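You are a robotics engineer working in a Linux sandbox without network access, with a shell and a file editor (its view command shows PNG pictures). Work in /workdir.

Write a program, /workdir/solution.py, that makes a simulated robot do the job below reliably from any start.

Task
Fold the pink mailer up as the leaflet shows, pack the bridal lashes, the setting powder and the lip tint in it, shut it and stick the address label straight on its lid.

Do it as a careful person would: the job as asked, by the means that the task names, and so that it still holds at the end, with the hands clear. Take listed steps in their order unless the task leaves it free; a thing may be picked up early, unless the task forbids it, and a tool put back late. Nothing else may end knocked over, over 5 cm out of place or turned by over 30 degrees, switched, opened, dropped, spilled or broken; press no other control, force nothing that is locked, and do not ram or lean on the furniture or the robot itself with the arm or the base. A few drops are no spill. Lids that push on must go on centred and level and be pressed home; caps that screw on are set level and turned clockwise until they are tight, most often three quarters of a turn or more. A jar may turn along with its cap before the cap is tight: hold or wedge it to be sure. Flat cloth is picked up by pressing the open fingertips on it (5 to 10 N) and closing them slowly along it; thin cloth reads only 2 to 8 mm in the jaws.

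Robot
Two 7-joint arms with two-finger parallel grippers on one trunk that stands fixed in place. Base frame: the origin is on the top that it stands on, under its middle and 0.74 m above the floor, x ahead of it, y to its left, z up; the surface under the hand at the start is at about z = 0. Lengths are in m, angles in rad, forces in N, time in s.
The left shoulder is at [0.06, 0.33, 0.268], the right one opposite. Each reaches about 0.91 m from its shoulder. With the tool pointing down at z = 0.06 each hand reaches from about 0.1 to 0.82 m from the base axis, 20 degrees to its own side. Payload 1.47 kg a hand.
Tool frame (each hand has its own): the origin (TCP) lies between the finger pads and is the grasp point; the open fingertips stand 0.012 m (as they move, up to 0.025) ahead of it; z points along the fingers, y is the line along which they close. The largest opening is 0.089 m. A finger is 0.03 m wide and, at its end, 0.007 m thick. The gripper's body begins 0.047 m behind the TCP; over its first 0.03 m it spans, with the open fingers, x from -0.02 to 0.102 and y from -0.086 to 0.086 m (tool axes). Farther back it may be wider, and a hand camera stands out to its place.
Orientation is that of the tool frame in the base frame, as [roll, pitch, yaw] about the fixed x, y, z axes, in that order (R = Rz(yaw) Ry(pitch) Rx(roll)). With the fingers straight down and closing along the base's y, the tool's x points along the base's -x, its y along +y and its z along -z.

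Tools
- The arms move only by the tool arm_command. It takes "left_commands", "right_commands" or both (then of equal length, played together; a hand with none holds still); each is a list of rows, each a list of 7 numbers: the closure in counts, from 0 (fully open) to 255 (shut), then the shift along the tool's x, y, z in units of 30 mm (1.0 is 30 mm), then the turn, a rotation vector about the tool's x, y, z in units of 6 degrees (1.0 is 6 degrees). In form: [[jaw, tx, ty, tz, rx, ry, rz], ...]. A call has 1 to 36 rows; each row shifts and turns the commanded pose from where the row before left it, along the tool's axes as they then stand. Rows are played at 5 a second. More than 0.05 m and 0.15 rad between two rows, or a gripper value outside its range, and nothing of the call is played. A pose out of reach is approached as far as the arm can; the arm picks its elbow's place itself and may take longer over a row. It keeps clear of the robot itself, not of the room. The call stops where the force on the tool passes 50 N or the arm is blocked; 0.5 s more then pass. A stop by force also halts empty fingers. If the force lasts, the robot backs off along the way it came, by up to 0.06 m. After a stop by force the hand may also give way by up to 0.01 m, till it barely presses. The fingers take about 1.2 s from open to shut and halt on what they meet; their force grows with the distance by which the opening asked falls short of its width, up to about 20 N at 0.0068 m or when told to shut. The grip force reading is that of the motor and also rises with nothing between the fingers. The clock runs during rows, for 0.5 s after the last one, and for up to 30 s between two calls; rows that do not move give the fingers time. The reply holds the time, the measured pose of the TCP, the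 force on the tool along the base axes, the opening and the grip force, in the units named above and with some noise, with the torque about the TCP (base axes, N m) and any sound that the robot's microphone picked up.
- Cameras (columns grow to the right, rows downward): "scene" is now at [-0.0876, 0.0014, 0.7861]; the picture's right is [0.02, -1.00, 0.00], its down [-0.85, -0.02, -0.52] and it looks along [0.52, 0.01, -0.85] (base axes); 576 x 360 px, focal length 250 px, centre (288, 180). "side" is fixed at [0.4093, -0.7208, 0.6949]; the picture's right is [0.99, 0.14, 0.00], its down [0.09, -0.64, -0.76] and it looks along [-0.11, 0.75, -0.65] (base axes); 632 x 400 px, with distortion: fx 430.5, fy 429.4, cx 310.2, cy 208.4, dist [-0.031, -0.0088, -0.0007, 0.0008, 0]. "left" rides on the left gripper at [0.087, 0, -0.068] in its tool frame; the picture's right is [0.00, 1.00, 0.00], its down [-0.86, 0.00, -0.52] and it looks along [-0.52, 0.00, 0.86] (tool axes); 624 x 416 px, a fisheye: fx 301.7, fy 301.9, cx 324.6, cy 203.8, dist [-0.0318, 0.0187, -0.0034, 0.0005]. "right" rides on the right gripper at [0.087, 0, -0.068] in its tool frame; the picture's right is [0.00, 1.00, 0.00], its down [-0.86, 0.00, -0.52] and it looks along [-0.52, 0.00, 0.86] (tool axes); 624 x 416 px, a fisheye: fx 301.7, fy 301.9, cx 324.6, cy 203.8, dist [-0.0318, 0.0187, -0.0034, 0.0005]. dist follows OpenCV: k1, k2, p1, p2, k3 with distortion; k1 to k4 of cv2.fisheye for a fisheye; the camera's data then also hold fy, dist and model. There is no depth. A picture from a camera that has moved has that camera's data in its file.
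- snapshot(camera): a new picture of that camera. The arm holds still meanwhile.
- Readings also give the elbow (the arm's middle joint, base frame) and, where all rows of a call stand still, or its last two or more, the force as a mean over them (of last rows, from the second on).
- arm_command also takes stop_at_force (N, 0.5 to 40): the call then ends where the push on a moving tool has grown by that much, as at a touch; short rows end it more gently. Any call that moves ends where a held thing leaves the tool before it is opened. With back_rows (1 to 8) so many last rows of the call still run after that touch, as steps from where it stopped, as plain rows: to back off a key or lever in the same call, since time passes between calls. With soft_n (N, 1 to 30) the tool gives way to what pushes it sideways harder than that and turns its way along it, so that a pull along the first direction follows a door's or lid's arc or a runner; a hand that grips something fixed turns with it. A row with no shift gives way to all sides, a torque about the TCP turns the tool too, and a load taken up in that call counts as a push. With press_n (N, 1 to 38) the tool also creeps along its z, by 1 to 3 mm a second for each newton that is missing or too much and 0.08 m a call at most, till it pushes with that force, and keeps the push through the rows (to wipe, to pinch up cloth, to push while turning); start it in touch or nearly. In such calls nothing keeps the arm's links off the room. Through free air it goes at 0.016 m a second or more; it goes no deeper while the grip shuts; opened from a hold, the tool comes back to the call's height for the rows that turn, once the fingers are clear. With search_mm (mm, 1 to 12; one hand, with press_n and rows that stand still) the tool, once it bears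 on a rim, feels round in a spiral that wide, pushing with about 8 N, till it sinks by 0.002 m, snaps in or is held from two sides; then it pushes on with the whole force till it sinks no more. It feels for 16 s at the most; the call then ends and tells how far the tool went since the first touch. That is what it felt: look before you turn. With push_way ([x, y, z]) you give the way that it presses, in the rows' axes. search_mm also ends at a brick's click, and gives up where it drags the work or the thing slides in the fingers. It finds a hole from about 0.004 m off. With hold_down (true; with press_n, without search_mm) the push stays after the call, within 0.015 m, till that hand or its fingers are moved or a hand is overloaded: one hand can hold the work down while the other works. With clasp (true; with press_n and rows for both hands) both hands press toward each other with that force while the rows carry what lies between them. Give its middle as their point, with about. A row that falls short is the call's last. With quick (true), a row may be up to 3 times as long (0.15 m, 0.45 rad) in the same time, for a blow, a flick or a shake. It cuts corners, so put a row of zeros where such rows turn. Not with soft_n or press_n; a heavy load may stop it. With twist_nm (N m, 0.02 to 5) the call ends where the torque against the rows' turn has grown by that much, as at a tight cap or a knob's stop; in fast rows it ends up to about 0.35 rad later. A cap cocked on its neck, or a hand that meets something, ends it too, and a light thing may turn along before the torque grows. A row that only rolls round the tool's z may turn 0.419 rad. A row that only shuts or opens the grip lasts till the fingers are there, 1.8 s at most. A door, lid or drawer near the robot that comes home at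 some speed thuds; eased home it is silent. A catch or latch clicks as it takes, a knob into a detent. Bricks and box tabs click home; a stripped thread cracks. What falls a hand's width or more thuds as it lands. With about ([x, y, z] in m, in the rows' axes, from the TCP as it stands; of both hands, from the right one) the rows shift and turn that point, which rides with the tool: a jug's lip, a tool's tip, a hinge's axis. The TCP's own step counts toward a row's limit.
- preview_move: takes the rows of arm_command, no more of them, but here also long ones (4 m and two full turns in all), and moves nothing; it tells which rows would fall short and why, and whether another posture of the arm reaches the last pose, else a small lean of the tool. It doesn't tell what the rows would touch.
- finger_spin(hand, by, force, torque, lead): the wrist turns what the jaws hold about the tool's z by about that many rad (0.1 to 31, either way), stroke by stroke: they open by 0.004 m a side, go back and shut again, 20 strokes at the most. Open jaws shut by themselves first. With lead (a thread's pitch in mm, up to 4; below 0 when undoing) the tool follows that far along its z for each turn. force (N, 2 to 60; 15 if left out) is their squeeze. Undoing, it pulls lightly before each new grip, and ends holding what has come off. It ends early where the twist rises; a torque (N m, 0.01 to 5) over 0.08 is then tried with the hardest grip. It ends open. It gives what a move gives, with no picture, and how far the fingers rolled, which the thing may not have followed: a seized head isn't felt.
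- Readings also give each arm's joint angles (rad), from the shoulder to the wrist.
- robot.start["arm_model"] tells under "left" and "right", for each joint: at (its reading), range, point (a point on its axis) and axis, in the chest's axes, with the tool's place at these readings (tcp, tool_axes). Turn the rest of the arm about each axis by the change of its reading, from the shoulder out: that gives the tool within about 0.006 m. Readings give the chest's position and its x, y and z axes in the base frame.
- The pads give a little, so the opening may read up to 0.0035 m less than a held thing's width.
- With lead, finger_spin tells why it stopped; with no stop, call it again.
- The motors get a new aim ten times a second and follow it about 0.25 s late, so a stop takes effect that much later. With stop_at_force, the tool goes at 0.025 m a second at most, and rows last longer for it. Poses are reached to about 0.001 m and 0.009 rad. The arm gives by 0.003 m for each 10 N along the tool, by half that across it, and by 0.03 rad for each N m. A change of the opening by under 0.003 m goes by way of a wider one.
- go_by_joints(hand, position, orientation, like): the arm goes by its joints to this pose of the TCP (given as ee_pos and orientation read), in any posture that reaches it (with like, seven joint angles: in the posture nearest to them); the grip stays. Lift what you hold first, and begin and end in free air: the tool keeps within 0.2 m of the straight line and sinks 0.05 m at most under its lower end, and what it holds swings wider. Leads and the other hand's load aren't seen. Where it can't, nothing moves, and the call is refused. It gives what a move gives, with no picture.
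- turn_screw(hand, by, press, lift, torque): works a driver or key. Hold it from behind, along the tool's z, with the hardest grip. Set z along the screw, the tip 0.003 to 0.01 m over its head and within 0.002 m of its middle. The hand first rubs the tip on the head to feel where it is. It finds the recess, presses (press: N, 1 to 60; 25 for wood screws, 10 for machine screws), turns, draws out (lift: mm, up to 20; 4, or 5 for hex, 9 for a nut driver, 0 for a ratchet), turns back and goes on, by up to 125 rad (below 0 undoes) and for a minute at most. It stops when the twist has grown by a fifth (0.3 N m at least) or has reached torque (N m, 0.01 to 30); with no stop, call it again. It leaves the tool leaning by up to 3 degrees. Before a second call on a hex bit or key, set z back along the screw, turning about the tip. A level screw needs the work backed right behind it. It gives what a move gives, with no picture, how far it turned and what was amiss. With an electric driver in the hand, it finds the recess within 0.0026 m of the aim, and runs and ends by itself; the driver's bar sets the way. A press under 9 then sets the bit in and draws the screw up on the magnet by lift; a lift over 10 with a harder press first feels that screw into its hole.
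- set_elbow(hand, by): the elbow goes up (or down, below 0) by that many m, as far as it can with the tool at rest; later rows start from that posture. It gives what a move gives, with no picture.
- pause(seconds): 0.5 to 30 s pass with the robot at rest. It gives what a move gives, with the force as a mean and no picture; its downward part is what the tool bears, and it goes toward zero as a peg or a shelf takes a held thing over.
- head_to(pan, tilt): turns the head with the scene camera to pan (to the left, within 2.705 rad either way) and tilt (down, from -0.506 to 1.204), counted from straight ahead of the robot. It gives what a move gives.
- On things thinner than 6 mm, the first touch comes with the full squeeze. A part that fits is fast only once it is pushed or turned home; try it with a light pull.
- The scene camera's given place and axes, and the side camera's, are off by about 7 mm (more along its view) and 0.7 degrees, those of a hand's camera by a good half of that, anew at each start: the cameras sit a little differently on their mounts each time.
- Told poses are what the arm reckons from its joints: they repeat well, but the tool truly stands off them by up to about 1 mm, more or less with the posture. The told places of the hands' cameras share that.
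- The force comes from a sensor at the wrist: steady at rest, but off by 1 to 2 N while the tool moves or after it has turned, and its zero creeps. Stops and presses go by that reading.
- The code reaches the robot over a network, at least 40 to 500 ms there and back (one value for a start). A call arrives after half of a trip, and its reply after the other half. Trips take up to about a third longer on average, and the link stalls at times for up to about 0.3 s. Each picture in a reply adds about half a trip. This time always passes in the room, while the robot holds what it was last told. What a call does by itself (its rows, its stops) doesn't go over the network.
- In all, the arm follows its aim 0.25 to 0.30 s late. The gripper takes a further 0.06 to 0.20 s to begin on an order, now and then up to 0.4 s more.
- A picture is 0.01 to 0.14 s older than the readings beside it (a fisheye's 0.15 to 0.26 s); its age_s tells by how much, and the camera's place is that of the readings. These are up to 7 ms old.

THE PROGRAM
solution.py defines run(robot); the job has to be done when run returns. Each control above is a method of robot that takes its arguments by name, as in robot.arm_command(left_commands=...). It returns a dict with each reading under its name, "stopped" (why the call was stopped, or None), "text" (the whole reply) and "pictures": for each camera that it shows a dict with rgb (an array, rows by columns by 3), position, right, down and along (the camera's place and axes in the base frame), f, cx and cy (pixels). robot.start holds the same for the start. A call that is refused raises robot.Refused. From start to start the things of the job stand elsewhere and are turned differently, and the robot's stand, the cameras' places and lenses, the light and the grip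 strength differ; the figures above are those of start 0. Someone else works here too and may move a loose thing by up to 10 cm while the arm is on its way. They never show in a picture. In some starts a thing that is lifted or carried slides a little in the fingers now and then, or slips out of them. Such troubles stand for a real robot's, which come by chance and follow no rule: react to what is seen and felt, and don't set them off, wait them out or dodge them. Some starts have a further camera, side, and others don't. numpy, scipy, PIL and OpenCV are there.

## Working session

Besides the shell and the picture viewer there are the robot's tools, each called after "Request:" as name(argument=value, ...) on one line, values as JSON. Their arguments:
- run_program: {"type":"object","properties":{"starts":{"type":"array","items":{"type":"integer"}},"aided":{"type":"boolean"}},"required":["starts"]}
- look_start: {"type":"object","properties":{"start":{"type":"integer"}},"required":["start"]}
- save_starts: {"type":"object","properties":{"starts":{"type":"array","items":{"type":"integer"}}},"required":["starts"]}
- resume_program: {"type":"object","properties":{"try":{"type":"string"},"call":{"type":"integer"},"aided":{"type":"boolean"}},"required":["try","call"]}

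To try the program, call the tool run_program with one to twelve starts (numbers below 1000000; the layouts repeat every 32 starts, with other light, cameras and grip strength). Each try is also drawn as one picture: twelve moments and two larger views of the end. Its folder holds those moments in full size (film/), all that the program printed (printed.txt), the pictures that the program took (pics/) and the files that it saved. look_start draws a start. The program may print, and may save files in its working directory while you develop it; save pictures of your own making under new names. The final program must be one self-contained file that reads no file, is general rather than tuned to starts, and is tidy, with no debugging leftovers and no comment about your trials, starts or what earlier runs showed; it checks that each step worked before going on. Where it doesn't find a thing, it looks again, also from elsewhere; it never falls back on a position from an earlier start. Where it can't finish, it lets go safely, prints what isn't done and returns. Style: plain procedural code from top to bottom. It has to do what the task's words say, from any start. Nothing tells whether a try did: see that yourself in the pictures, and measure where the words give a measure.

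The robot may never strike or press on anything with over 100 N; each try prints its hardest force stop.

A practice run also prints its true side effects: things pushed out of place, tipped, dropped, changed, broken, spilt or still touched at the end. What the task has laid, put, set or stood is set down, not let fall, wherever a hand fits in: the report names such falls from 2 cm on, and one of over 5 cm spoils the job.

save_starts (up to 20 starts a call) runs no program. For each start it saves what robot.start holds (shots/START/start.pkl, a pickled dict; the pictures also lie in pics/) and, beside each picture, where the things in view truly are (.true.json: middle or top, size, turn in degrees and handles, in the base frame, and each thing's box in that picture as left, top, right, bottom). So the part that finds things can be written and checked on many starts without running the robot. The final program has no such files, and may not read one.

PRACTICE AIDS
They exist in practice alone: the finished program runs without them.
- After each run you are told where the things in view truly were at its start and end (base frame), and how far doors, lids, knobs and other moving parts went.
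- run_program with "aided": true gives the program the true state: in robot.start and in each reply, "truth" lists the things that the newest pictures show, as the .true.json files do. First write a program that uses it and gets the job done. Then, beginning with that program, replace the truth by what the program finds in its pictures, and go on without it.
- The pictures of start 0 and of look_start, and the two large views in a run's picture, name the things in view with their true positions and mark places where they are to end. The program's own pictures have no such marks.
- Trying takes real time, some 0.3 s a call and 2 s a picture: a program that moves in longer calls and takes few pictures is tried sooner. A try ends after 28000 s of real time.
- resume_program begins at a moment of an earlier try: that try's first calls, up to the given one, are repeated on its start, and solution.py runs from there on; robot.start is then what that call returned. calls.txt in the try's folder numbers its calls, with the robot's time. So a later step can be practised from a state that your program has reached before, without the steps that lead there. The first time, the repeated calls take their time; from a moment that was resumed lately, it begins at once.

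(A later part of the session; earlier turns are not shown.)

```bash
cd /workdir && cat dev/fold.py
```

```text
# ---------------------------------------------------------------- holding the mailer

def outward(side, pitch=0, lean=0):
    """Tool axes with the camera toward a side; the hand leans toward the mailer's front."""
    return tool(90 - 90 * side, pitch, lean * side)


def check_grip():
    expect(1.5 < opening(S['carrier']) < 10, 'the card is not in the fingers')


def let_go(hand, gap=40, back=45):
    grip = S['aim'][hand]
    move({hand: [(*grip, gap), shifted(grip, -back * grip[1][:, 2])]})
    settle(hand)


def release():
    hand, S['carrier'] = S['carrier'], None
    if hand:
        let_go(hand, 24 if S['packed'] else 40)


def on_blank(side, y):
    return at((55 * side, y, 6), tool(-90))


def front_grip(side, offset=0, pitch=-20):
    return at(FRONT_CREASE + (offset * side, 0, 38), outward(side, pitch))


def grip_front(side, *manner):
    """Makes the hand on that side the carrier: it pinches the front wall."""
    hand = hand_on(side)
    if S['carrier'] != hand:
        release()
        review('front')
        upright = front_grip(side, *manner)
        grip = swung(swung(upright, FRONT_CREASE, 'x', M['base']), BACK_CREASE, 'x', -M['base'])
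        travel({hand: (*shifted(grip, -50 * grip[1][:, 2]), 24 if S['packed'] else 66)})
        S['carrier'] = hand
        move({hand: [grip, (*grip, 0), upright]})
        check_grip()
        M.update(front=90, base=0)


# ---------------------------------------------------------------- folding

def raise_flap(worker, crease, length, rest, angles, lean):
    """Folds a flap over till it sets. Under a flat one the two fingers work their way one after the other."""
    out, side, gap, rise = np.sign(crease[1]), side_of(worker), 44, 8
    half, level = gap / 2 + 2.3, np.zeros(3)

    def behind(angle, lap, inset=0, pitch=0, roll=0, yaw=0):
        axes = tool(-90, out * pitch) @ turn('z', out * side * yaw) @ turn('x', side * roll)
        edge = (0, out * (length - inset + half * np.sin(np.radians(abs(yaw)))), -1.5)
        spot = (16 * out, 0, ahead(gap) - lap + half * np.tan(np.radians(roll)))
        return at(crease + turn('x', out * angle) @ edge + level, axes, spot)

    if rest > 15:
        travel({worker: (*behind(rest, 16, -5), gap)})
        hold(partner(worker), (0, -3 * out, 0))
    else:
        beside = behind(0, 0, -5, yaw=3)
        travel({worker: (*shifted(beside, 5 * UP), gap)})
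        nudge(worker, -11 * UP, step=2, stop_at_force=5)
        level[2] = pose(worker)[0][2] - beside[0][2] + 0.4
        expect(abs(level[2]) < 3, 'the fingers did not meet the table beside the flap')
        hold(partner(worker), (0, -3 * out, 0))
        move({worker: [behind(0, 0, -1, yaw=3)]})
        roll, lifted = np.degrees(np.arcsin(rise / 2 / half)), np.degrees(rise / length)
        way = [behind(0, 0, yaw=3)] * 6 + [behind(0, 0, roll=roll * k / 4, yaw=3) for k in range(1, 5)]
        way += [behind(0, 0, roll=roll, yaw=yaw) for yaw in (0, -3, -3)]
        way += [behind(lifted * (1 + k), rise, roll=roll * (1 - k), yaw=-3) for k in (0.5, 1)]
        way += [behind(angle, rise) for angle in np.linspace(2 * lifted, 35, 7)[1:]]
        move({worker: way}, press_n=7, push_way=[float(out), 0, 0])
        rest = 35
    way = [behind(a, max(10, 8 + (a - 35) / 6), 3 * (a < 45), lean * max(a - 35, 0) / 62) for a in (25, 35, 45, 60, 75, 90) if a > rest]
    way += [behind(a, 0, 17, lean) for a in angles]
    move({worker: way})
    wait(7)
    move({worker: way[-2::-1]})
    let_up(partner(worker))
    settle(worker)


def raise_front(side):
    review('front')
    travel({hand_on(side): (*on_blank(side, 22), 0)})
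    raise_flap(hand_on(-side), FRONT_CREASE - (45 * side, 0, 0), 68.8, M['front'], (105, 120, 132, 142), 25)
    M['front'] = 80
    review('front')
    expect(M['front'] > 70, 'the front wall does not stand')


def raise_tuck(side):
    """Stands the tuck flap up as a handle."""
    travel({hand_on(-side): (*at((-60 * side, 140, 6), tool(-90, -12)), 0)})
    raise_flap(hand_on(side), np.array([28 * side, 220.1, 1.5]), 61.9, M['tuck'], (105, 118), 12)
    M['tuck'] = 68
    review('tuck')
    expect(M['tuck'] > 50, 'the tuck flap does not stand')


def tuck_grip(side, back, base=0):
    """The pose that holds the tuck flap with the back wall and the base swung up so far."""
    attitude = turn('x', -14)
    root = FRONT_CREASE + turn('x', base) @ ((20 * side, 103, 0) + turn('x', back) @ (0, 168.6, 0))
    return at(root + attitude @ (0, 0, 30), attitude @ outward(side, -15))


def grip_tuck(side):
    """Makes the hand on that side the carrier: it pinches the tuck flap."""
    hand = hand_on(side)
    if S['carrier'] != hand:
        review('back', 'tuck')
        if M['back'] + M['tuck'] < 38:
            raise_tuck(side)
        M['back'] *= M['back'] > 8
        grip = tuck_grip(side, M['back'])
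        travel({hand: (*shifted(grip, -45 * grip[1][:, 2]), 50 if M['back'] + M['tuck'] > 60 else 80)})
        S['carrier'] = hand
        move({hand: [grip, (*grip, 0)]})
        check_grip()
        M['tuck'] = 76 - M['back']


def lift_lid(side):
    """Draws the blank out by its tuck flap and creases the back wall by swinging the lid up."""
    lifter, holder = hand_on(side), hand_on(-side)
    grip_tuck(side)
    make_room([(side, [tuck_grip(side, 50), tuck_grip(side, 100)]), (-side, [on_blank(-side, -58)])], bends=[{'back': 100, 'tuck': -24}])
    travel({holder: (*on_blank(-side, -58), 0)})
    hold(holder, (0, -2, 0))
    move({lifter: [tuck_grip(side, angle) for angle in range(10, 101, 10) if angle > M['back']]})
    wait(6)
    move({lifter: [tuck_grip(side, angle) for angle in (90, 80, 70, 58, 45)]})
    M.update(back=45, tuck=31)
    let_up(holder, 60)
    check_grip()


def lever_front(side):
    """Starts the front wall's crease by lifting the base, with the lid, by the tuck flap."""
    lifter, holder = hand_on(side), hand_on(-side)
    grip_tuck(side)
    at_front = [at((45 * side, y, z), tool(-90, pitch)) for y, z, pitch in ((-136, 10, 0), (-105, 48, -10), (-70, 48, -22))]
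    make_room([(side, [tuck_grip(side, 35, 60)]), (side, at_front), (side, [front_grip(side, 55, -5)]),
               (-side, [on_blank(-side, -71), on_blank(-side, 22)])], bends=[{'base': 30, 'back': 75}])
    travel({holder: (*on_blank(-side, -71), 0)})
    hold(holder, (0, -2, 0))
    move({lifter: [tuck_grip(side, np.interp(base, (0, 60), (45, 35)), base) for base in range(10, 61, 10)]})
    wait(4)
    move({lifter: [tuck_grip(side, 40, 45), tuck_grip(side, 45, 25)]})
    let_up(holder, 60)
    move({lifter: [tuck_grip(side, 45, 12), tuck_grip(side, 45)]})
    check_grip()
    release()
    M.update(front=25, back=45, tuck=15)
    review('back', 'lid', 'tuck', 'front')
    expect(M['back'] > 22 and M['front'] > 10, 'the creases have not set')


def lever_back(side):
    """Creases the back wall by swinging the base up by its front wall."""
    lifter, holder = hand_on(side), hand_on(-side)

    def on_back():
        return at((-55 * side, 90, 7), outward(-side, 0, -5))

    def raised(*angles):
        return [swung(swung(S['aim'][lifter], FRONT_CREASE, 'x', 0.67 * angle), BACK_CREASE, 'x', -angle) for angle in angles]

    grip_front(side, 55, -5)
    make_room([(side, raised(34, 68)), (-side, [on_back()])], [(-55 * side, 70)], [{'back': 12}, {'back': 28}])
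    up, down, home = raised(11, 22, 33, 44, 55, 68), raised(58, 46, 34), raised(22, 10, 0)
    travel({holder: (*on_back(), 0)})
    hold(holder, push=27)
    move({lifter: up})
    wait(2)
    move({lifter: down})
    let_up(holder, 100)
    move({lifter: home})
    M['back'] = 27
    check_grip()
    review('back')
    expect(M['back'] > 18, 'the back wall is not creased')


def push_back(side):
    """Pushes the lid up by the root of its wing, then presses the creased back wall far over, so that it springs back to upright."""
    holder, worker = hand_on(-side), hand_on(side)
    # A pressing arm gives way forward, which lengthens or shortens its lever on the wall.
    lever = 62 - 2.5 * heading(M['yaw'])[1]

    def on_base(forward=0, above=0):
        return at((-70 * side, -31 - forward, 5 + above), tool(-90, -17), (16, 0, 25))

    def behind(x, radius, angle, lean, lap=0, above=0):
        axes = tool(90, -lean, side * np.interp(x, (0, 100), (0, 10)))
        position, axes = at(BACK_CREASE + (x * side, 0, above) + turn('x', angle) @ (0, radius, -1.5), axes, (-16, 0, 25 - lap))
        # The hand is edge-on beside the lid, and it crosses the wing's crease with its leading corner raised.
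        return position, axes @ turn('z', side * (-90 if lap else 20 * (x > 0)))

    def pushing():
        rest = min(M['back'], 68)
        way = [behind(104, 180, rest - 2 - rest ** 2 / 600, 8, 30)]
        way += [behind(104, 155, angle, np.interp(angle, (45, 60, 75, 90), (8, 10, 14, 22)), lap)
                for angle, lap in zip(np.linspace(rest + 5, 90, 5), (30, 24, 20, 18, 18))]
        way += [behind(*p) for p in ((98, 128, 98, 22), (60, 115, 100, 22), (-10, 90, 100, 22))]
        way += [behind(-55, 69, *p) for p in ((103, 22, 0, 13), (116, 22, 0, 11), (130, 24, 0, 7))]
        return way + [behind(-55, lever + 2, 143, 26), behind(-55, lever, 152, 27)]

    def leaving():
        return [behind(-55, lever - 2, a, 26) for a in (152, 135, 115, 95, 65)] + [behind(-10, 90, 35, 24, 1), behind(20, 140, 28, 15, 1)]

    review('back', 'lid')
    if M['back'] > 79:
        return
    grip_front(side, 55, -5)
    make_room([(side, pushing() + leaving()), (-side, [on_base(), on_base(15, 40), on_base(50, 200)])],
              [(-70 * side, -28), (-55 * side, -28)], [{'back': angle} for angle in (120, 148)])
    if M['back'] < 40:
        # The lid still outweighs the base, so the front wall stays in the grip till the base is held.
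        move({worker: [swung(S['aim'][worker], FRONT_CREASE, 'x', 18)]})
    else:
        release()
        review('front', 'back')
    travel({holder: (*on_base(), 0)})
    hold(holder, (0, -3, 0))
    release()
    travel({worker: (*pushing()[0], 0)})
    free = force(worker)
    move({worker: pushing()[1:-2]}, step=15)
    move({worker: pushing()[-2:], holder: [shifted(S['aim'][holder], 4 * UP)]}, step=8)
    expect((force(worker) - free)[2] > 5, 'the lid slipped off the fingers')
    let_up(holder, 12)
    play({holder: [on_base(15, 40), on_base(45, 140), on_base(50, 200)]})
    nudge(worker, mailer_axes() @ (0, 1, -12), step=5)
    for _ in range(5):
        if (force(worker) - free)[2] < 27:
            nudge(worker, -3 * UP, step=1.5)
    M.update({'front': 75, 'back': 86, 'lid': -25, ('back ear', 1): -24, ('back ear', -1): -24})
    park(holder)
    wait(5)
    move({worker: leaving()})
    settle(worker)
    review('front', 'back', 'lid')
    expect(M['back'] > 79, 'the back wall does not stand')


def behind_ear(side, wall, angle, reach=37, clear=0):
    """The pose that pushes the ear of the back (+1) or front (-1) wall to an angle. A wall that is still loose gives way."""
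    sine, cosine = heading(angle)[1::-1]
    give = np.interp(angle, (0, 90, 170), (0, 0.6, 2)) * (wall > 0 and M['outer', -side] < 45)
    off = 1.5 + (5 if wall > 0 else 8) * abs(cosine) + clear
    point = (side * (90 + reach * cosine + off * max(0, sine)), wall * (51.5 - reach * sine + off * cosine + give),
             np.interp(angle, (30, 150), (28 if wall > 0 else 22, 17)))
    lean = np.interp(angle, (30, 150), (0, 25 if wall > 0 else -10))
    return at(point, outward(side, np.interp(angle, (10, 70, 150), (-40 if wall > 0 else -25, -25, -15)), lean), (-16, 0, 25))


def ear_way(side, wall):
    start = ((-40, 64, 22), (-40, 33, 22), (-25, 35, 5)) if wall > 0 else ((0, 58, 20), (0, 37, 20))
    way = [behind_ear(side, wall, *p) for p in start] + [behind_ear(side, wall, a) for a in (0, 30, 60, 90, 120, 145, 160, 170)]
    return [shifted(way[1], 40 * side * heading(M['yaw'])) if wall > 0 else way[0]] + way[1:]


def fold_ears(side):
    worker = hand_on(side)
    make_room([(side, ear_way(side, 1)[::2] + ear_way(side, -1)[::3])], [(88 * side, -10), (0, -15)])
    travel({worker: (*ear_way(side, 1)[0], 0)})
    for wall, name in ((1, 'back ear'), (-1, 'front ear')):
        move({worker: ear_way(side, wall)})
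        wait(4)
        move({worker: [behind_ear(side, wall, a) for a in (150, 120, 90, 60)] + [behind_ear(side, wall, 30, 70)]})
        M[name, side] = 90


def right_back_wall(side):
    """Pushes the back wall upright again by the lid's edge, since folding its ear leans it out."""
    def pushing():
        return [at((45 * side, y, z), tool(-90, 5), (16, 0, 25)) for y, z in ((225, 125), (200, 140), (170, 165), (120, 188), (70, 195))]

    make_room([(side, pushing())])
    way = pushing()
    travel({hand_on(side): (*way[0], 0)})
    move({hand_on(side): way})
    move({hand_on(side): way[:1:-1] + [shifted(way[1], 35 * UP)]})


def astride(side, x, z, gap, lean):
    """The pose of open fingers astride a side wall, by the place of the inner fingertip."""
    return (*at((side * x, -3, z), tool(-90, 0, -lean * side), (0, gap / 2 * side, ahead(gap))), gap)


def rolling(side):
    return [astride(side, *p) for p in ((58, 70, 40, 20), (57, 55, 40, 15), (56, 42, 40, 8), (55, 32, 40, 0), (55, 19, 40, 0))]


def raise_side(side):
    """Tilts the mailer to get under a flat side flap, raises it and bends it over the ears."""
    holder, worker = hand_on(-side), hand_on(side)
    loose = M['outer', -side] < 45
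    far = 236.4 if loose else 94.8
    tilt = np.degrees(np.arcsin(65 / (far + 93.3)))

    def tilted(share, lean):
        return swung(swung(grip, FRONT_CREASE, 'x', lean * loose), (-far * side, 0, 1.5), 'y', -side * tilt * share)

    def under(share, angle, clear=0):
        x, z, _ = (far + 93.3) * heading(tilt * share) + 143 * heading(angle)
        return at((side * (x - far + clear), -5, z), tool(-90, 0, -20 * side), (0, 13 * side, -10))

    grip = S['aim'][holder]
    make_room([(side, [under(1, tilt - 4, 25), under(1, 30), under(0, 55), *rolling(side)[::2]]), (-side, [grip, tilted(1, 10)])],
              [(88 * side, -10), (0, -15), (-far * side, 0)])
    grip = S['aim'][holder]
    travel({worker: (*shifted(under(1, tilt - 4, 25), 70 * UP), 0)})
    move({holder: [tilted(0, 10), tilted(1, 10)]})
    check_grip()
    move({worker: [under(1, tilt - 4, 25), under(1, tilt - 4, 5)]})
    steps = ((1, tilt + 4, 10), (1, 30, 10), (0.67, 37, 10), (0.33, 45, 10), (0, 55, 10), (0, 65, 5), (0, 76, 0), (0, 88, 0))
    move({worker: [under(share, angle) for share, angle, _ in steps], holder: [tilted(share, lean) for share, _, lean in steps]})
    check_grip()
    move({worker: [astride(side, *p) for p in ((90, 108, 15, 20), (78, 104, 30, 20), (66, 96, 40, 20), (59, 84, 40, 20))]})


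def catch_side(side):
    """Raises a rolled side flap that has sprung back half way."""
    def catching():
        return [astride(side, *p) for p in ((185, 85, 80, 25), (115, 76, 80, 25), (75, 82, 75, 25), (45, 86, 65, 25), (50, 78, 50, 22))]

    make_room([(side, catching() + rolling(side)[::2])], [(88 * side, -10), (0, -15)])
    review(('outer', side), 'lid')
    travel({hand_on(side): catching()[0]})
    move({hand_on(side): catching()}, step=15)


def roll_side(side):
    """Rolls the raised side flap down inside and strokes its tab into the slot, first lightly, then firmly."""
    def wedge(z, span, gap=15):
        return astride(side, 94.8 - span, z, gap, -np.degrees((gap - span) / (71 - z)))

    worker = hand_on(side)
    M.update({('outer', side): 42, ('top', side): 42, ('inner', side): 62})
    move({worker: rolling(side) + [wedge(*p) for p in ((19, 32, 32), (20, 24, 25), (22, 18, 20), (24, 12), (24, 12), (24, 12))]})
    move({worker: [wedge(*p) for p in ((26, 10), (27, 8), (27, 6), (24, 5), (18, 6), (17, 10), (18, 13))]}, step=1)
    move({worker: [wedge(*p) for p in ((25, 13), (27, 6), (27, 3), (19, 2), (17, 7), (16, 10), (17, 14))]}, step=1)
    let_go(worker, 30, 72)


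def press_tab(side):
    worker = hand_on(side)
    move({worker: [(*at((88 * side, -5, 92), tool(-90)), 0), at((88 * side, -5, 77), tool(-90))]})
    move({worker: [S['aim'][worker]] * 8}, press_n=14)
    let_up(worker)


def make_side(side):
    grip_front(-side)
    if M['front ear', side] < 45:
        fold_ears(side)
        S['clicked'] = False
    if not S['clicked']:
        if M['outer', -side] < 45:
            right_back_wall(side)
        if M['top', side]:
            catch_side(side)
        else:
            raise_side(side)
        roll_side(side)
        press_tab(side)
    expect(S['clicked'], 'the side wall did not click home')
    M.update({'back': 86, **{(name, side): 90 for name in ('outer', 'top', 'inner')}})
    review('lid')
```

```bash
cd /workdir && cat dev/shut.py dev/main.py
```

```text
# ---------------------------------------------------------------- packing

def sight(name):
    """Looks at a thing from close by with the nearer hand. Tells that hand, and the thing's top centre and yaw."""
    for swing in (0, 40, -40):
        hand, centre = nearer_hand(name), S['things'][name][0]
        out = (centre - SHOULDER[hand]) * [1, 1, 0]
        radial = np.clip(bearing(out), *((-55, 100) if hand == 'left' else (-100, 55)))
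        stand = SHOULDER[hand] * [1, 1, 0] + max(np.linalg.norm(out), 225) * heading(radial) + 190 * UP
        park(partner(hand), (min if hand == 'left' else max)(stand[1], M['y']))
        travel({hand: (stand, tool(radial + swing), OPEN)})
        straighten(hand)
        found = find(look(hand), name, TOP[name], centre)
        if found:
            S['things'][name] = found
            return hand, *found
    search([name], look('scene'))
    return nearer_hand(name), *S['things'][name]


def grip_for(hand, name, top, yaw):
    """The most upright grip across an item that the arm can reach: its pitch and pose."""
    radial = bearing(top - SHOULDER[hand])
    length, width, height = SIZE[name]
    for pitch in sorted(range(-36, 37, 3), key=abs):
        for quarter in (0, 90) if length == width else (0,):
            axes = tool(radial + wrap(yaw + quarter - radial, 180), pitch)
            lift = 3 + 16 * np.sin(np.radians(abs(pitch))) - height
            grip = top + lift * UP - ahead(width) * axes[:, 2], axes
            if spare_reach(hand, wrist(grip)) > 6:
                return pitch, grip
    raise Failed(f'the {name} is out of reach')


def set_down(hand, where, width):
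    """Lowers what a hand carries onto a place and lets go. Tells whether it stayed in the fingers till then."""
    for height, step in ((75, 45), (8, 45), (-0.5, 3)):
        kept = opening(hand) > width - 6
        if kept:
            move({hand: [shifted(where, height * UP)]}, step=step)
    S['load'] = None
    move({hand: [(*S['aim'][hand], width + 8), shifted(where, 90 * UP), (*shifted(where, 120 * UP), OPEN)]})
    return kept


def pick_up(name):
    """Grips an item, after a last look from just above it. Tells the hand, its pitch, and the item's top centre in the tool's frame."""
    width = SIZE[name][1]
    hand, top, yaw = sight(name)
    for _ in range(3):
        travel({hand: (*shifted(grip_for(hand, name, top, yaw)[1], 35 * UP), OPEN)}, 0)
        views, before = look(hand), top
        top, yaw = S['things'][name] = find(views, name, TOP[name], top) or (top, yaw)
        expect(shows(*views, name, top), 'it is no longer there')
        if np.linalg.norm(top - before) < 11:
            top = (top + before) / 2
            break
    pitch, grip = grip_for(hand, name, top, yaw)
    move({hand: [(*S['aim'][hand], width + 24), shifted(grip, 25 * UP), grip, (*grip, 0)]})
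    expect(abs(opening(hand) - width) < 7, 'the fingers missed it')
    S['load'] = hand, grip, width
    return hand, pitch, grip[1].T @ (top - grip[0])


def pack(name):
    """Lays an item in the middle of the mailer, on top of those already in it."""
    length, width, height = SIZE[name]
    hand, place = nearer_hand(name), (0, 4, 3 + height + sum(SIZE[other][2] for other in S['packed']))

    def ease(where):
        return hand_margin(hand, [where], mailer_place())

    def inside(pitch, spot=(0, 0, 5)):
        return max((at(place, tool(azimuth, pitch), spot) for azimuth in ((-90,) if length == width else (0, 180))), key=ease)

    pitch = grip_for(hand, name, *S['things'][name])[0]
    if ease(inside(pitch)) < 6:
        grip_front(side_of(S['carrier'] or hand))
        make_room([(side_of(hand), [inside(pitch)])])
    release()
    review('lid')
    hand, pitch, spot = pick_up(name)
    travel({hand: shifted(inside(pitch, spot), (100 - place[2]) * UP)}, 185)
    held = find(look(hand), name, 100, to_base(place))
    slid = np.clip((held[0] - to_base((0, 4, 100))) @ S['aim'][hand][1][:, 0], -25, 25) if held else 0
    kept = set_down(hand, inside(pitch, spot + (slid * (abs(slid) > 8), 0, 0)), width)
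    view, = look(hand)
    seen = any(shows(view, name, to_base(np.add(place, (x, 0, 0)))) for x in (-40, 0, 40))
    expect(seen or kept and from_above(view, view['pink'], to_base(place), width / 2, 2).mean() < 0.6, 'it is not seen in the mailer')
    S['packed'].append(name)


# ---------------------------------------------------------------- shutting

def lid_hinge():
    return BACK_CREASE + turn('x', M['back']) @ (0, 68.9, 0)


def fold_wing(side):
    """Sweeps a wing of the open lid round with one finger and pinches it flat against the lid till it sets."""
    worker = hand_on(side)

    def finger(out, forward, gap):
        slope = M['back'] + M['lid']
        point = lid_hinge() + turn('x', slope - 90) @ (side * (82 + out), -forward, 52)
        return (*at(point, turn('x', slope - 82) @ outward(side, -45), (-16, side * gap / 2, ahead(gap))), gap)

    def sweeping():
        return [finger(*p) for p in ((95, -30, 56), (49, -30, 56), (49, -6, 56), (45, 31, 60), (33, 52, 68), (17, 61, 72), (0, 62, 74),
                                     (-15, 52, 66), (-26, 39, 54), (-32, 29, 40), (-34, 20, 25), (-34, 9, 8), (-34, 5, 0))]

    grip_front(-side)
    make_room([(side, sweeping())])
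    start, *way = sweeping()
    travel({worker: start})
    move({worker: way})
    wait(3)
    pinched = opening(worker)
    move({worker: way[-3:3:-1] + [finger(60, 61, 72)]})
    settle(worker)
    expect(pinched > 6, 'the wing was not caught')
    M['wing', side] = 100
    review('lid')


def bend_tuck(side):
    """Pinches the tuck flap and pushes the lid back under it till its crease sets."""
    worker = hand_on(side)

    def pinch(slope, upright):
        attitude = turn('x', upright - 90)
        return at(lid_hinge() + turn('x', slope) @ (20 * side, 99.7, 0) + attitude @ (0, 0, 30), attitude @ outward(side, -15))

    grip_front(-side)
    make_room([(side, [pinch(M['back'] + M['lid'], 85), pinch(35, 107), pinch(12, 129)])], bends=[{'lid': 12 - M['back'], 'tuck': 115}])
    way = [pinch(*p) for p in np.linspace((M['back'] + M['lid'], 85), (12, 129), 6)]
    travel({worker: (*shifted(way[0], mailer_axes() @ (0, 18, 50)), 80)})
    move({worker: [shifted(way[0], mailer_axes() @ (0, 18, 0)), (*way[0], 0)]})
    expect(opening(worker) > 1.5, 'the tuck flap was not caught')
    move({worker: way[1:]})
    wait(7)
    expect(opening(worker) > 1.5, 'the tuck flap slipped out of the fingers')
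    move({worker: [pinch(30, 124), pinch(48, 119)]})
    let_go(worker, 50, 50)
    nudge(worker, mailer_axes() @ (110 * side, 0, 20))
    M.update(lid=-39, tuck=66)


def close_lid(side):
    """One hand holds a side wall down; the other lays the lid over, steers the tuck flap in, presses it home and rights the back wall."""
    holder, worker = hand_on(-side), hand_on(side)

    def on_wall():
        return at((-89 * side, 2, 78), outward(-side, -19), (-16, 0, ahead(70)))

    def tip_at(y, z, lean=0):
        return at((0, y, z), outward(side, -8, lean), (16, 0, 25))

    def on_lid(angle, above=3):
        return tip_at(*((0, 55, 70.4) + turn('x', angle) @ (0, 84, -above))[1:])

    review('lid')
    if M['lid'] < 0:
        grip_front(side)
        make_room([(side, [tip_at(160, 112), tip_at(-74, 130, 12)]), (-side, [on_wall()])], [(0, -45), (-95 * side, -20)])
    travel({holder: (*on_wall(), 70)})
    hold(holder, push=26)
    release()
    travel({worker: (*tip_at(160, 112), 0)})
    move({worker: [tip_at(125, 130), tip_at(95, 147), on_lid(90, 7), on_lid(110, 6), on_lid(130, 5), on_lid(150), on_lid(174)]})
    wait(8)
    move({worker: [on_lid(150), on_lid(130, 8), tip_at(-50, 150, 12), tip_at(-74, 130, 12)]})
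    move({worker: [tip_at(y, z, 12) for y, z in ((-64, 110), (-55, 104), (-45, 101), (-41, 98), (-41, 86), (-43, 73), (-58, 74))]}, step=8)
    move({worker: [tip_at(-62, 85, 10), tip_at(-52, 135), tip_at(-10, 135)]})
    move({worker: [tip_at(-12, 110), tip_at(-24, 92), tip_at(-33, 78), tip_at(-37, 72), tip_at(-39, 69)]}, step=12)
    wait(3)
    let_up(worker, 30)
    move({worker: [tip_at(72, 100), tip_at(72, 58), tip_at(61, 58), tip_at(61, 58), tip_at(72, 58), tip_at(72, 110)]})
    park(worker, height=220)
    let_up(holder)
    M.update({'back': 90, 'lid': 90, 'tuck': 90, ('wing', 1): 90, ('wing', -1): 90})
    review('lid')
    expect(M['lid'] > 84, 'the lid does not stay shut')


# ---------------------------------------------------------------- labelling

def label_grip(end, centre, yaw, droop=0):
    """The pose of a level hand on one end of a label's free edge; droop swings the other end down."""
    axes = tool(yaw + 90 - 90 * end, 0, 90 * end) @ turn('z', -droop * end) @ turn('y', S['slant'])
    return centre + 29.5 * end * heading(yaw) - axes @ (-15, 0, 33), axes


def over_lid(end, height):
    return label_grip(end, to_base((0, 4, 72 + height)), M['yaw'], 10)


def on_label(side, x, z, gap=20):
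    """The pose of the hand on that side with its fingertips on the label's middle line."""
    return (*at((x * side, 4, z), outward(side), (0, 0, ahead(20))), gap)


def present_lid():
    """Slides the shut mailer between both hands to where a level hand can get over its lid, and presses its sides home again."""
    holder = nearer_hand(LABEL)
    end, sides = LEFTWARD[holder], {hand: side_of(hand) for hand in HANDS}

    def at_sides(x, z, gap=50):
        return {hand: (*at((side * x, 0, z), outward(sides['right'])), gap) for hand, side in sides.items()}

    def both(*stations, step=45):
        move({hand: [at_sides(*station)[hand] for station in stations] for hand in HANDS}, step=step)

    review()
    held = over_lid(end, 22)
    needs = [(holder, [held, shifted(held, -50 * held[1][:, 2]), shifted(held, 30 * held[1][:, 0])]),
             (partner(holder), [on_label(-end, 48, 72)])]
    path = way_to_room(at_sides(121, 35), needs, [(-60, -30), (60, -30)], facing=90 if holder == 'left' else 40) or [mailer_place()]
    travel(at_sides(123, 35))
    both((108.5, 35), step=4)
    slide(HANDS, path)
    both((123, 35), (123, 100), (97, 100, 0), (97, 80, 0))
    both((97, 64, 0), step=3)
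    wait(3)
    both((97, 100, 0), (123, 105, 0))
    # The hands go back together, since the turn may have crossed the arms.
    move(along(HANDS, path[::-1]))
    review('lid')


def take_label():
    """Peels the label off its feeder from one end."""
    if S['labeller']:
        return
    hand, centre, yaw = sight(LABEL)
    end, stand = LEFTWARD[hand], S['aim'][hand]
    # Beside the arm's own base the hand comes in at a slant.
    S['slant'] = 8 * (np.linalg.norm((centre + 130 * end * heading(yaw) - SHOULDER[hand])[:2]) < 25)
    grip = label_grip(end, centre, yaw)
    aside = 35 * heading(yaw - 90) if np.linalg.norm(wrist(grip) - SHOULDER[hand]) < 610 else 26 * end * heading(yaw)
    travel({hand: (*shifted(grip, aside), 20)}, 160)
    move({hand: [grip, (*grip, 0)]})
    way = [label_grip(end, centre + rise * UP, yaw, droop) for rise, droop in ((0.5, 4), (1, 8), (2, 12), (3, 16), (5, 20), (40, 20))]
    move({hand: way}, step=5)
    move({hand: [label_grip(end, centre + aside + 70 * UP, yaw)]})
    S['labeller'] = hand
    travel({hand: stand}, 160)
    left_behind = find(look(hand), LABEL, TOP[LABEL], centre)
    if left_behind and np.linalg.norm(left_behind[0] - centre) < 25:
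        S['labeller'] = None
    expect(S['labeller'], 'it stayed on its feeder')


def label_line(hand, height):
    """Looks how far the label over the lid is off the lid's middle line, and by how many degrees it is turned."""
    side = LEFTWARD[hand]
    travel({hand: on_label(side, 35, 160, OPEN)})
    points = max((to_mailer(points) for points in patches(*look(hand), LABEL, height)), default=np.zeros((0, 3)),
                 key=lambda points: (abs(points[:, :2]) < 45).all(1).sum())
    expect(len(points) > 2000, 'the label is not seen over the lid')
    along = (side * points[:, 0]).max() - side * points[:, 0]
    slope, offset = np.polyfit(*points[(along > 9) & (along < 52), :2].T, 1)
    return offset, np.degrees(np.arctan(slope))


def lay_label():
    """One hand holds the label straight over the lid, and the other presses its free end on."""
    holder = S['labeller']
    expect(holder, 'it is no longer in the fingers')
    presser, end = partner(holder), LEFTWARD[holder]
    travel({holder: over_lid(end, 45)}, 170)
    offset, skew = label_line(presser, 100)
    held = shifted(swung(over_lid(end, 22), (0, offset, 0), 'z', -skew), mailer_axes() @ (0, np.clip(4 - offset, -10, 0), 0))
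    move({holder: [shifted(held, 23 * UP), held]}, step=6)
    move({presser: [on_label(-end, 48, 80)]})
    move({presser: [on_label(-end, 48, 70)] * 2}, step=2)
    held, S['labeller'] = shifted(held, 4 * UP), None
    move({holder: [(*held, 8), shifted(held, mailer_axes() @ (25 * end, 0, 0))]}, step=5)
    nudge(holder, mailer_axes() @ (80 * end, -20, 40))
    let_up(presser, 25)


def press_label():
    presser = partner(nearer_hand(LABEL))
    side = LEFTWARD[presser]
    park(partner(presser))
    travel({presser: on_label(side, 25, 97)}, 0)
    for x in (25, 0, -28):
        move({presser: [on_label(side, x, 97), on_label(side, x, 78)]})
        move({presser: [on_label(side, x, 69)] * 2}, step=3)
        move({presser: [on_label(side, x, 97)]})
    offset, skew = label_line(presser, 72)
    expect(abs(offset) < 20 and abs(skew) < 6, 'it does not lie straight on the lid')


# ---------------------------------------------------------------- the job

def withdraw():
    """Backs out of a stopped move, puts back what a hand carries, lets go of the mailer and takes both hands up and aside."""
    load, carrier, S['load'], S['carrier'] = S['load'], S['carrier'], None, None
    if S['retreat']:
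        play(S['retreat'])
    if load and opening(load[0]) > 10:
        travel({load[0]: shifted(load[1], 75 * UP)})
        set_down(*load)
    for hand in HANDS:
        where = pose(hand)
        if where[0][2] < 240 and hand != S['labeller']:
            play({hand: [(*where, max(opening(hand), 24)), shifted(where, 20 * UP - 30 * where[1][:, 2])]})
    for hand in sorted(HANDS, key=lambda hand: hand == carrier):
        park(hand, height=260)


def attempt(aim, step, *arguments):
    """Runs a step, up to three times. Tells whether it worked."""
    for _ in range(3):
        try:
            step(*arguments)
            return True
        except (Failed, S['robot'].Refused) as trouble:
            print(f'Trying to {aim}: {trouble}.')
        with suppress(Failed, S['robot'].Refused):
            withdraw()
    return False


def plan():
    """The steps of the job. Which wall is creased first depends on whether the lid lies toward the robot or away from it."""
    if hand_on(1) == 'left':
        side = -1
        creasing = [('raise the front wall', raise_front, -side), ('crease the back wall', lever_back, side)]
    else:
        side = side_of(HANDS[int(M['y'] < 0)])
        creasing = [('crease the back wall', lift_lid, side), ('crease the front wall', lever_front, side),
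                    ('raise the front wall', raise_front, -side)]
    return [*creasing, ('raise the back wall', push_back, side), ('lock one side', make_side, side), ('lock the other side', make_side, -side),
            *[(f'pack the {name}', pack, name) for name in (POWDER, LASHES, TINT)],
            ('fold one wing', fold_wing, side), ('fold the other wing', fold_wing, -side), ('bend the tuck flap', bend_tuck, -side),
            ('shut the lid', close_lid, side), ('make room for the label', present_lid), ('take the label', take_label),
            ('lay the label on', lay_label), ('press the label down', press_label)]


def run(robot):
    S['robot'] = robot
    note(robot.start)
    settle(*HANDS)
    S['gap'] = {hand: opening(hand) for hand in HANDS}
    if not attempt('find the things', survey):
        print('Nothing is done.')
        return
    steps = plan()
    while steps and attempt(*steps[0]):
        steps.pop(0)
    S['labeller'] = None
    attempt('clear the hands', withdraw)
    print('Not done: ' + ', '.join(step[0] for step in steps) + '.' if steps else 'The mailer is folded, packed, shut and labelled.')
```

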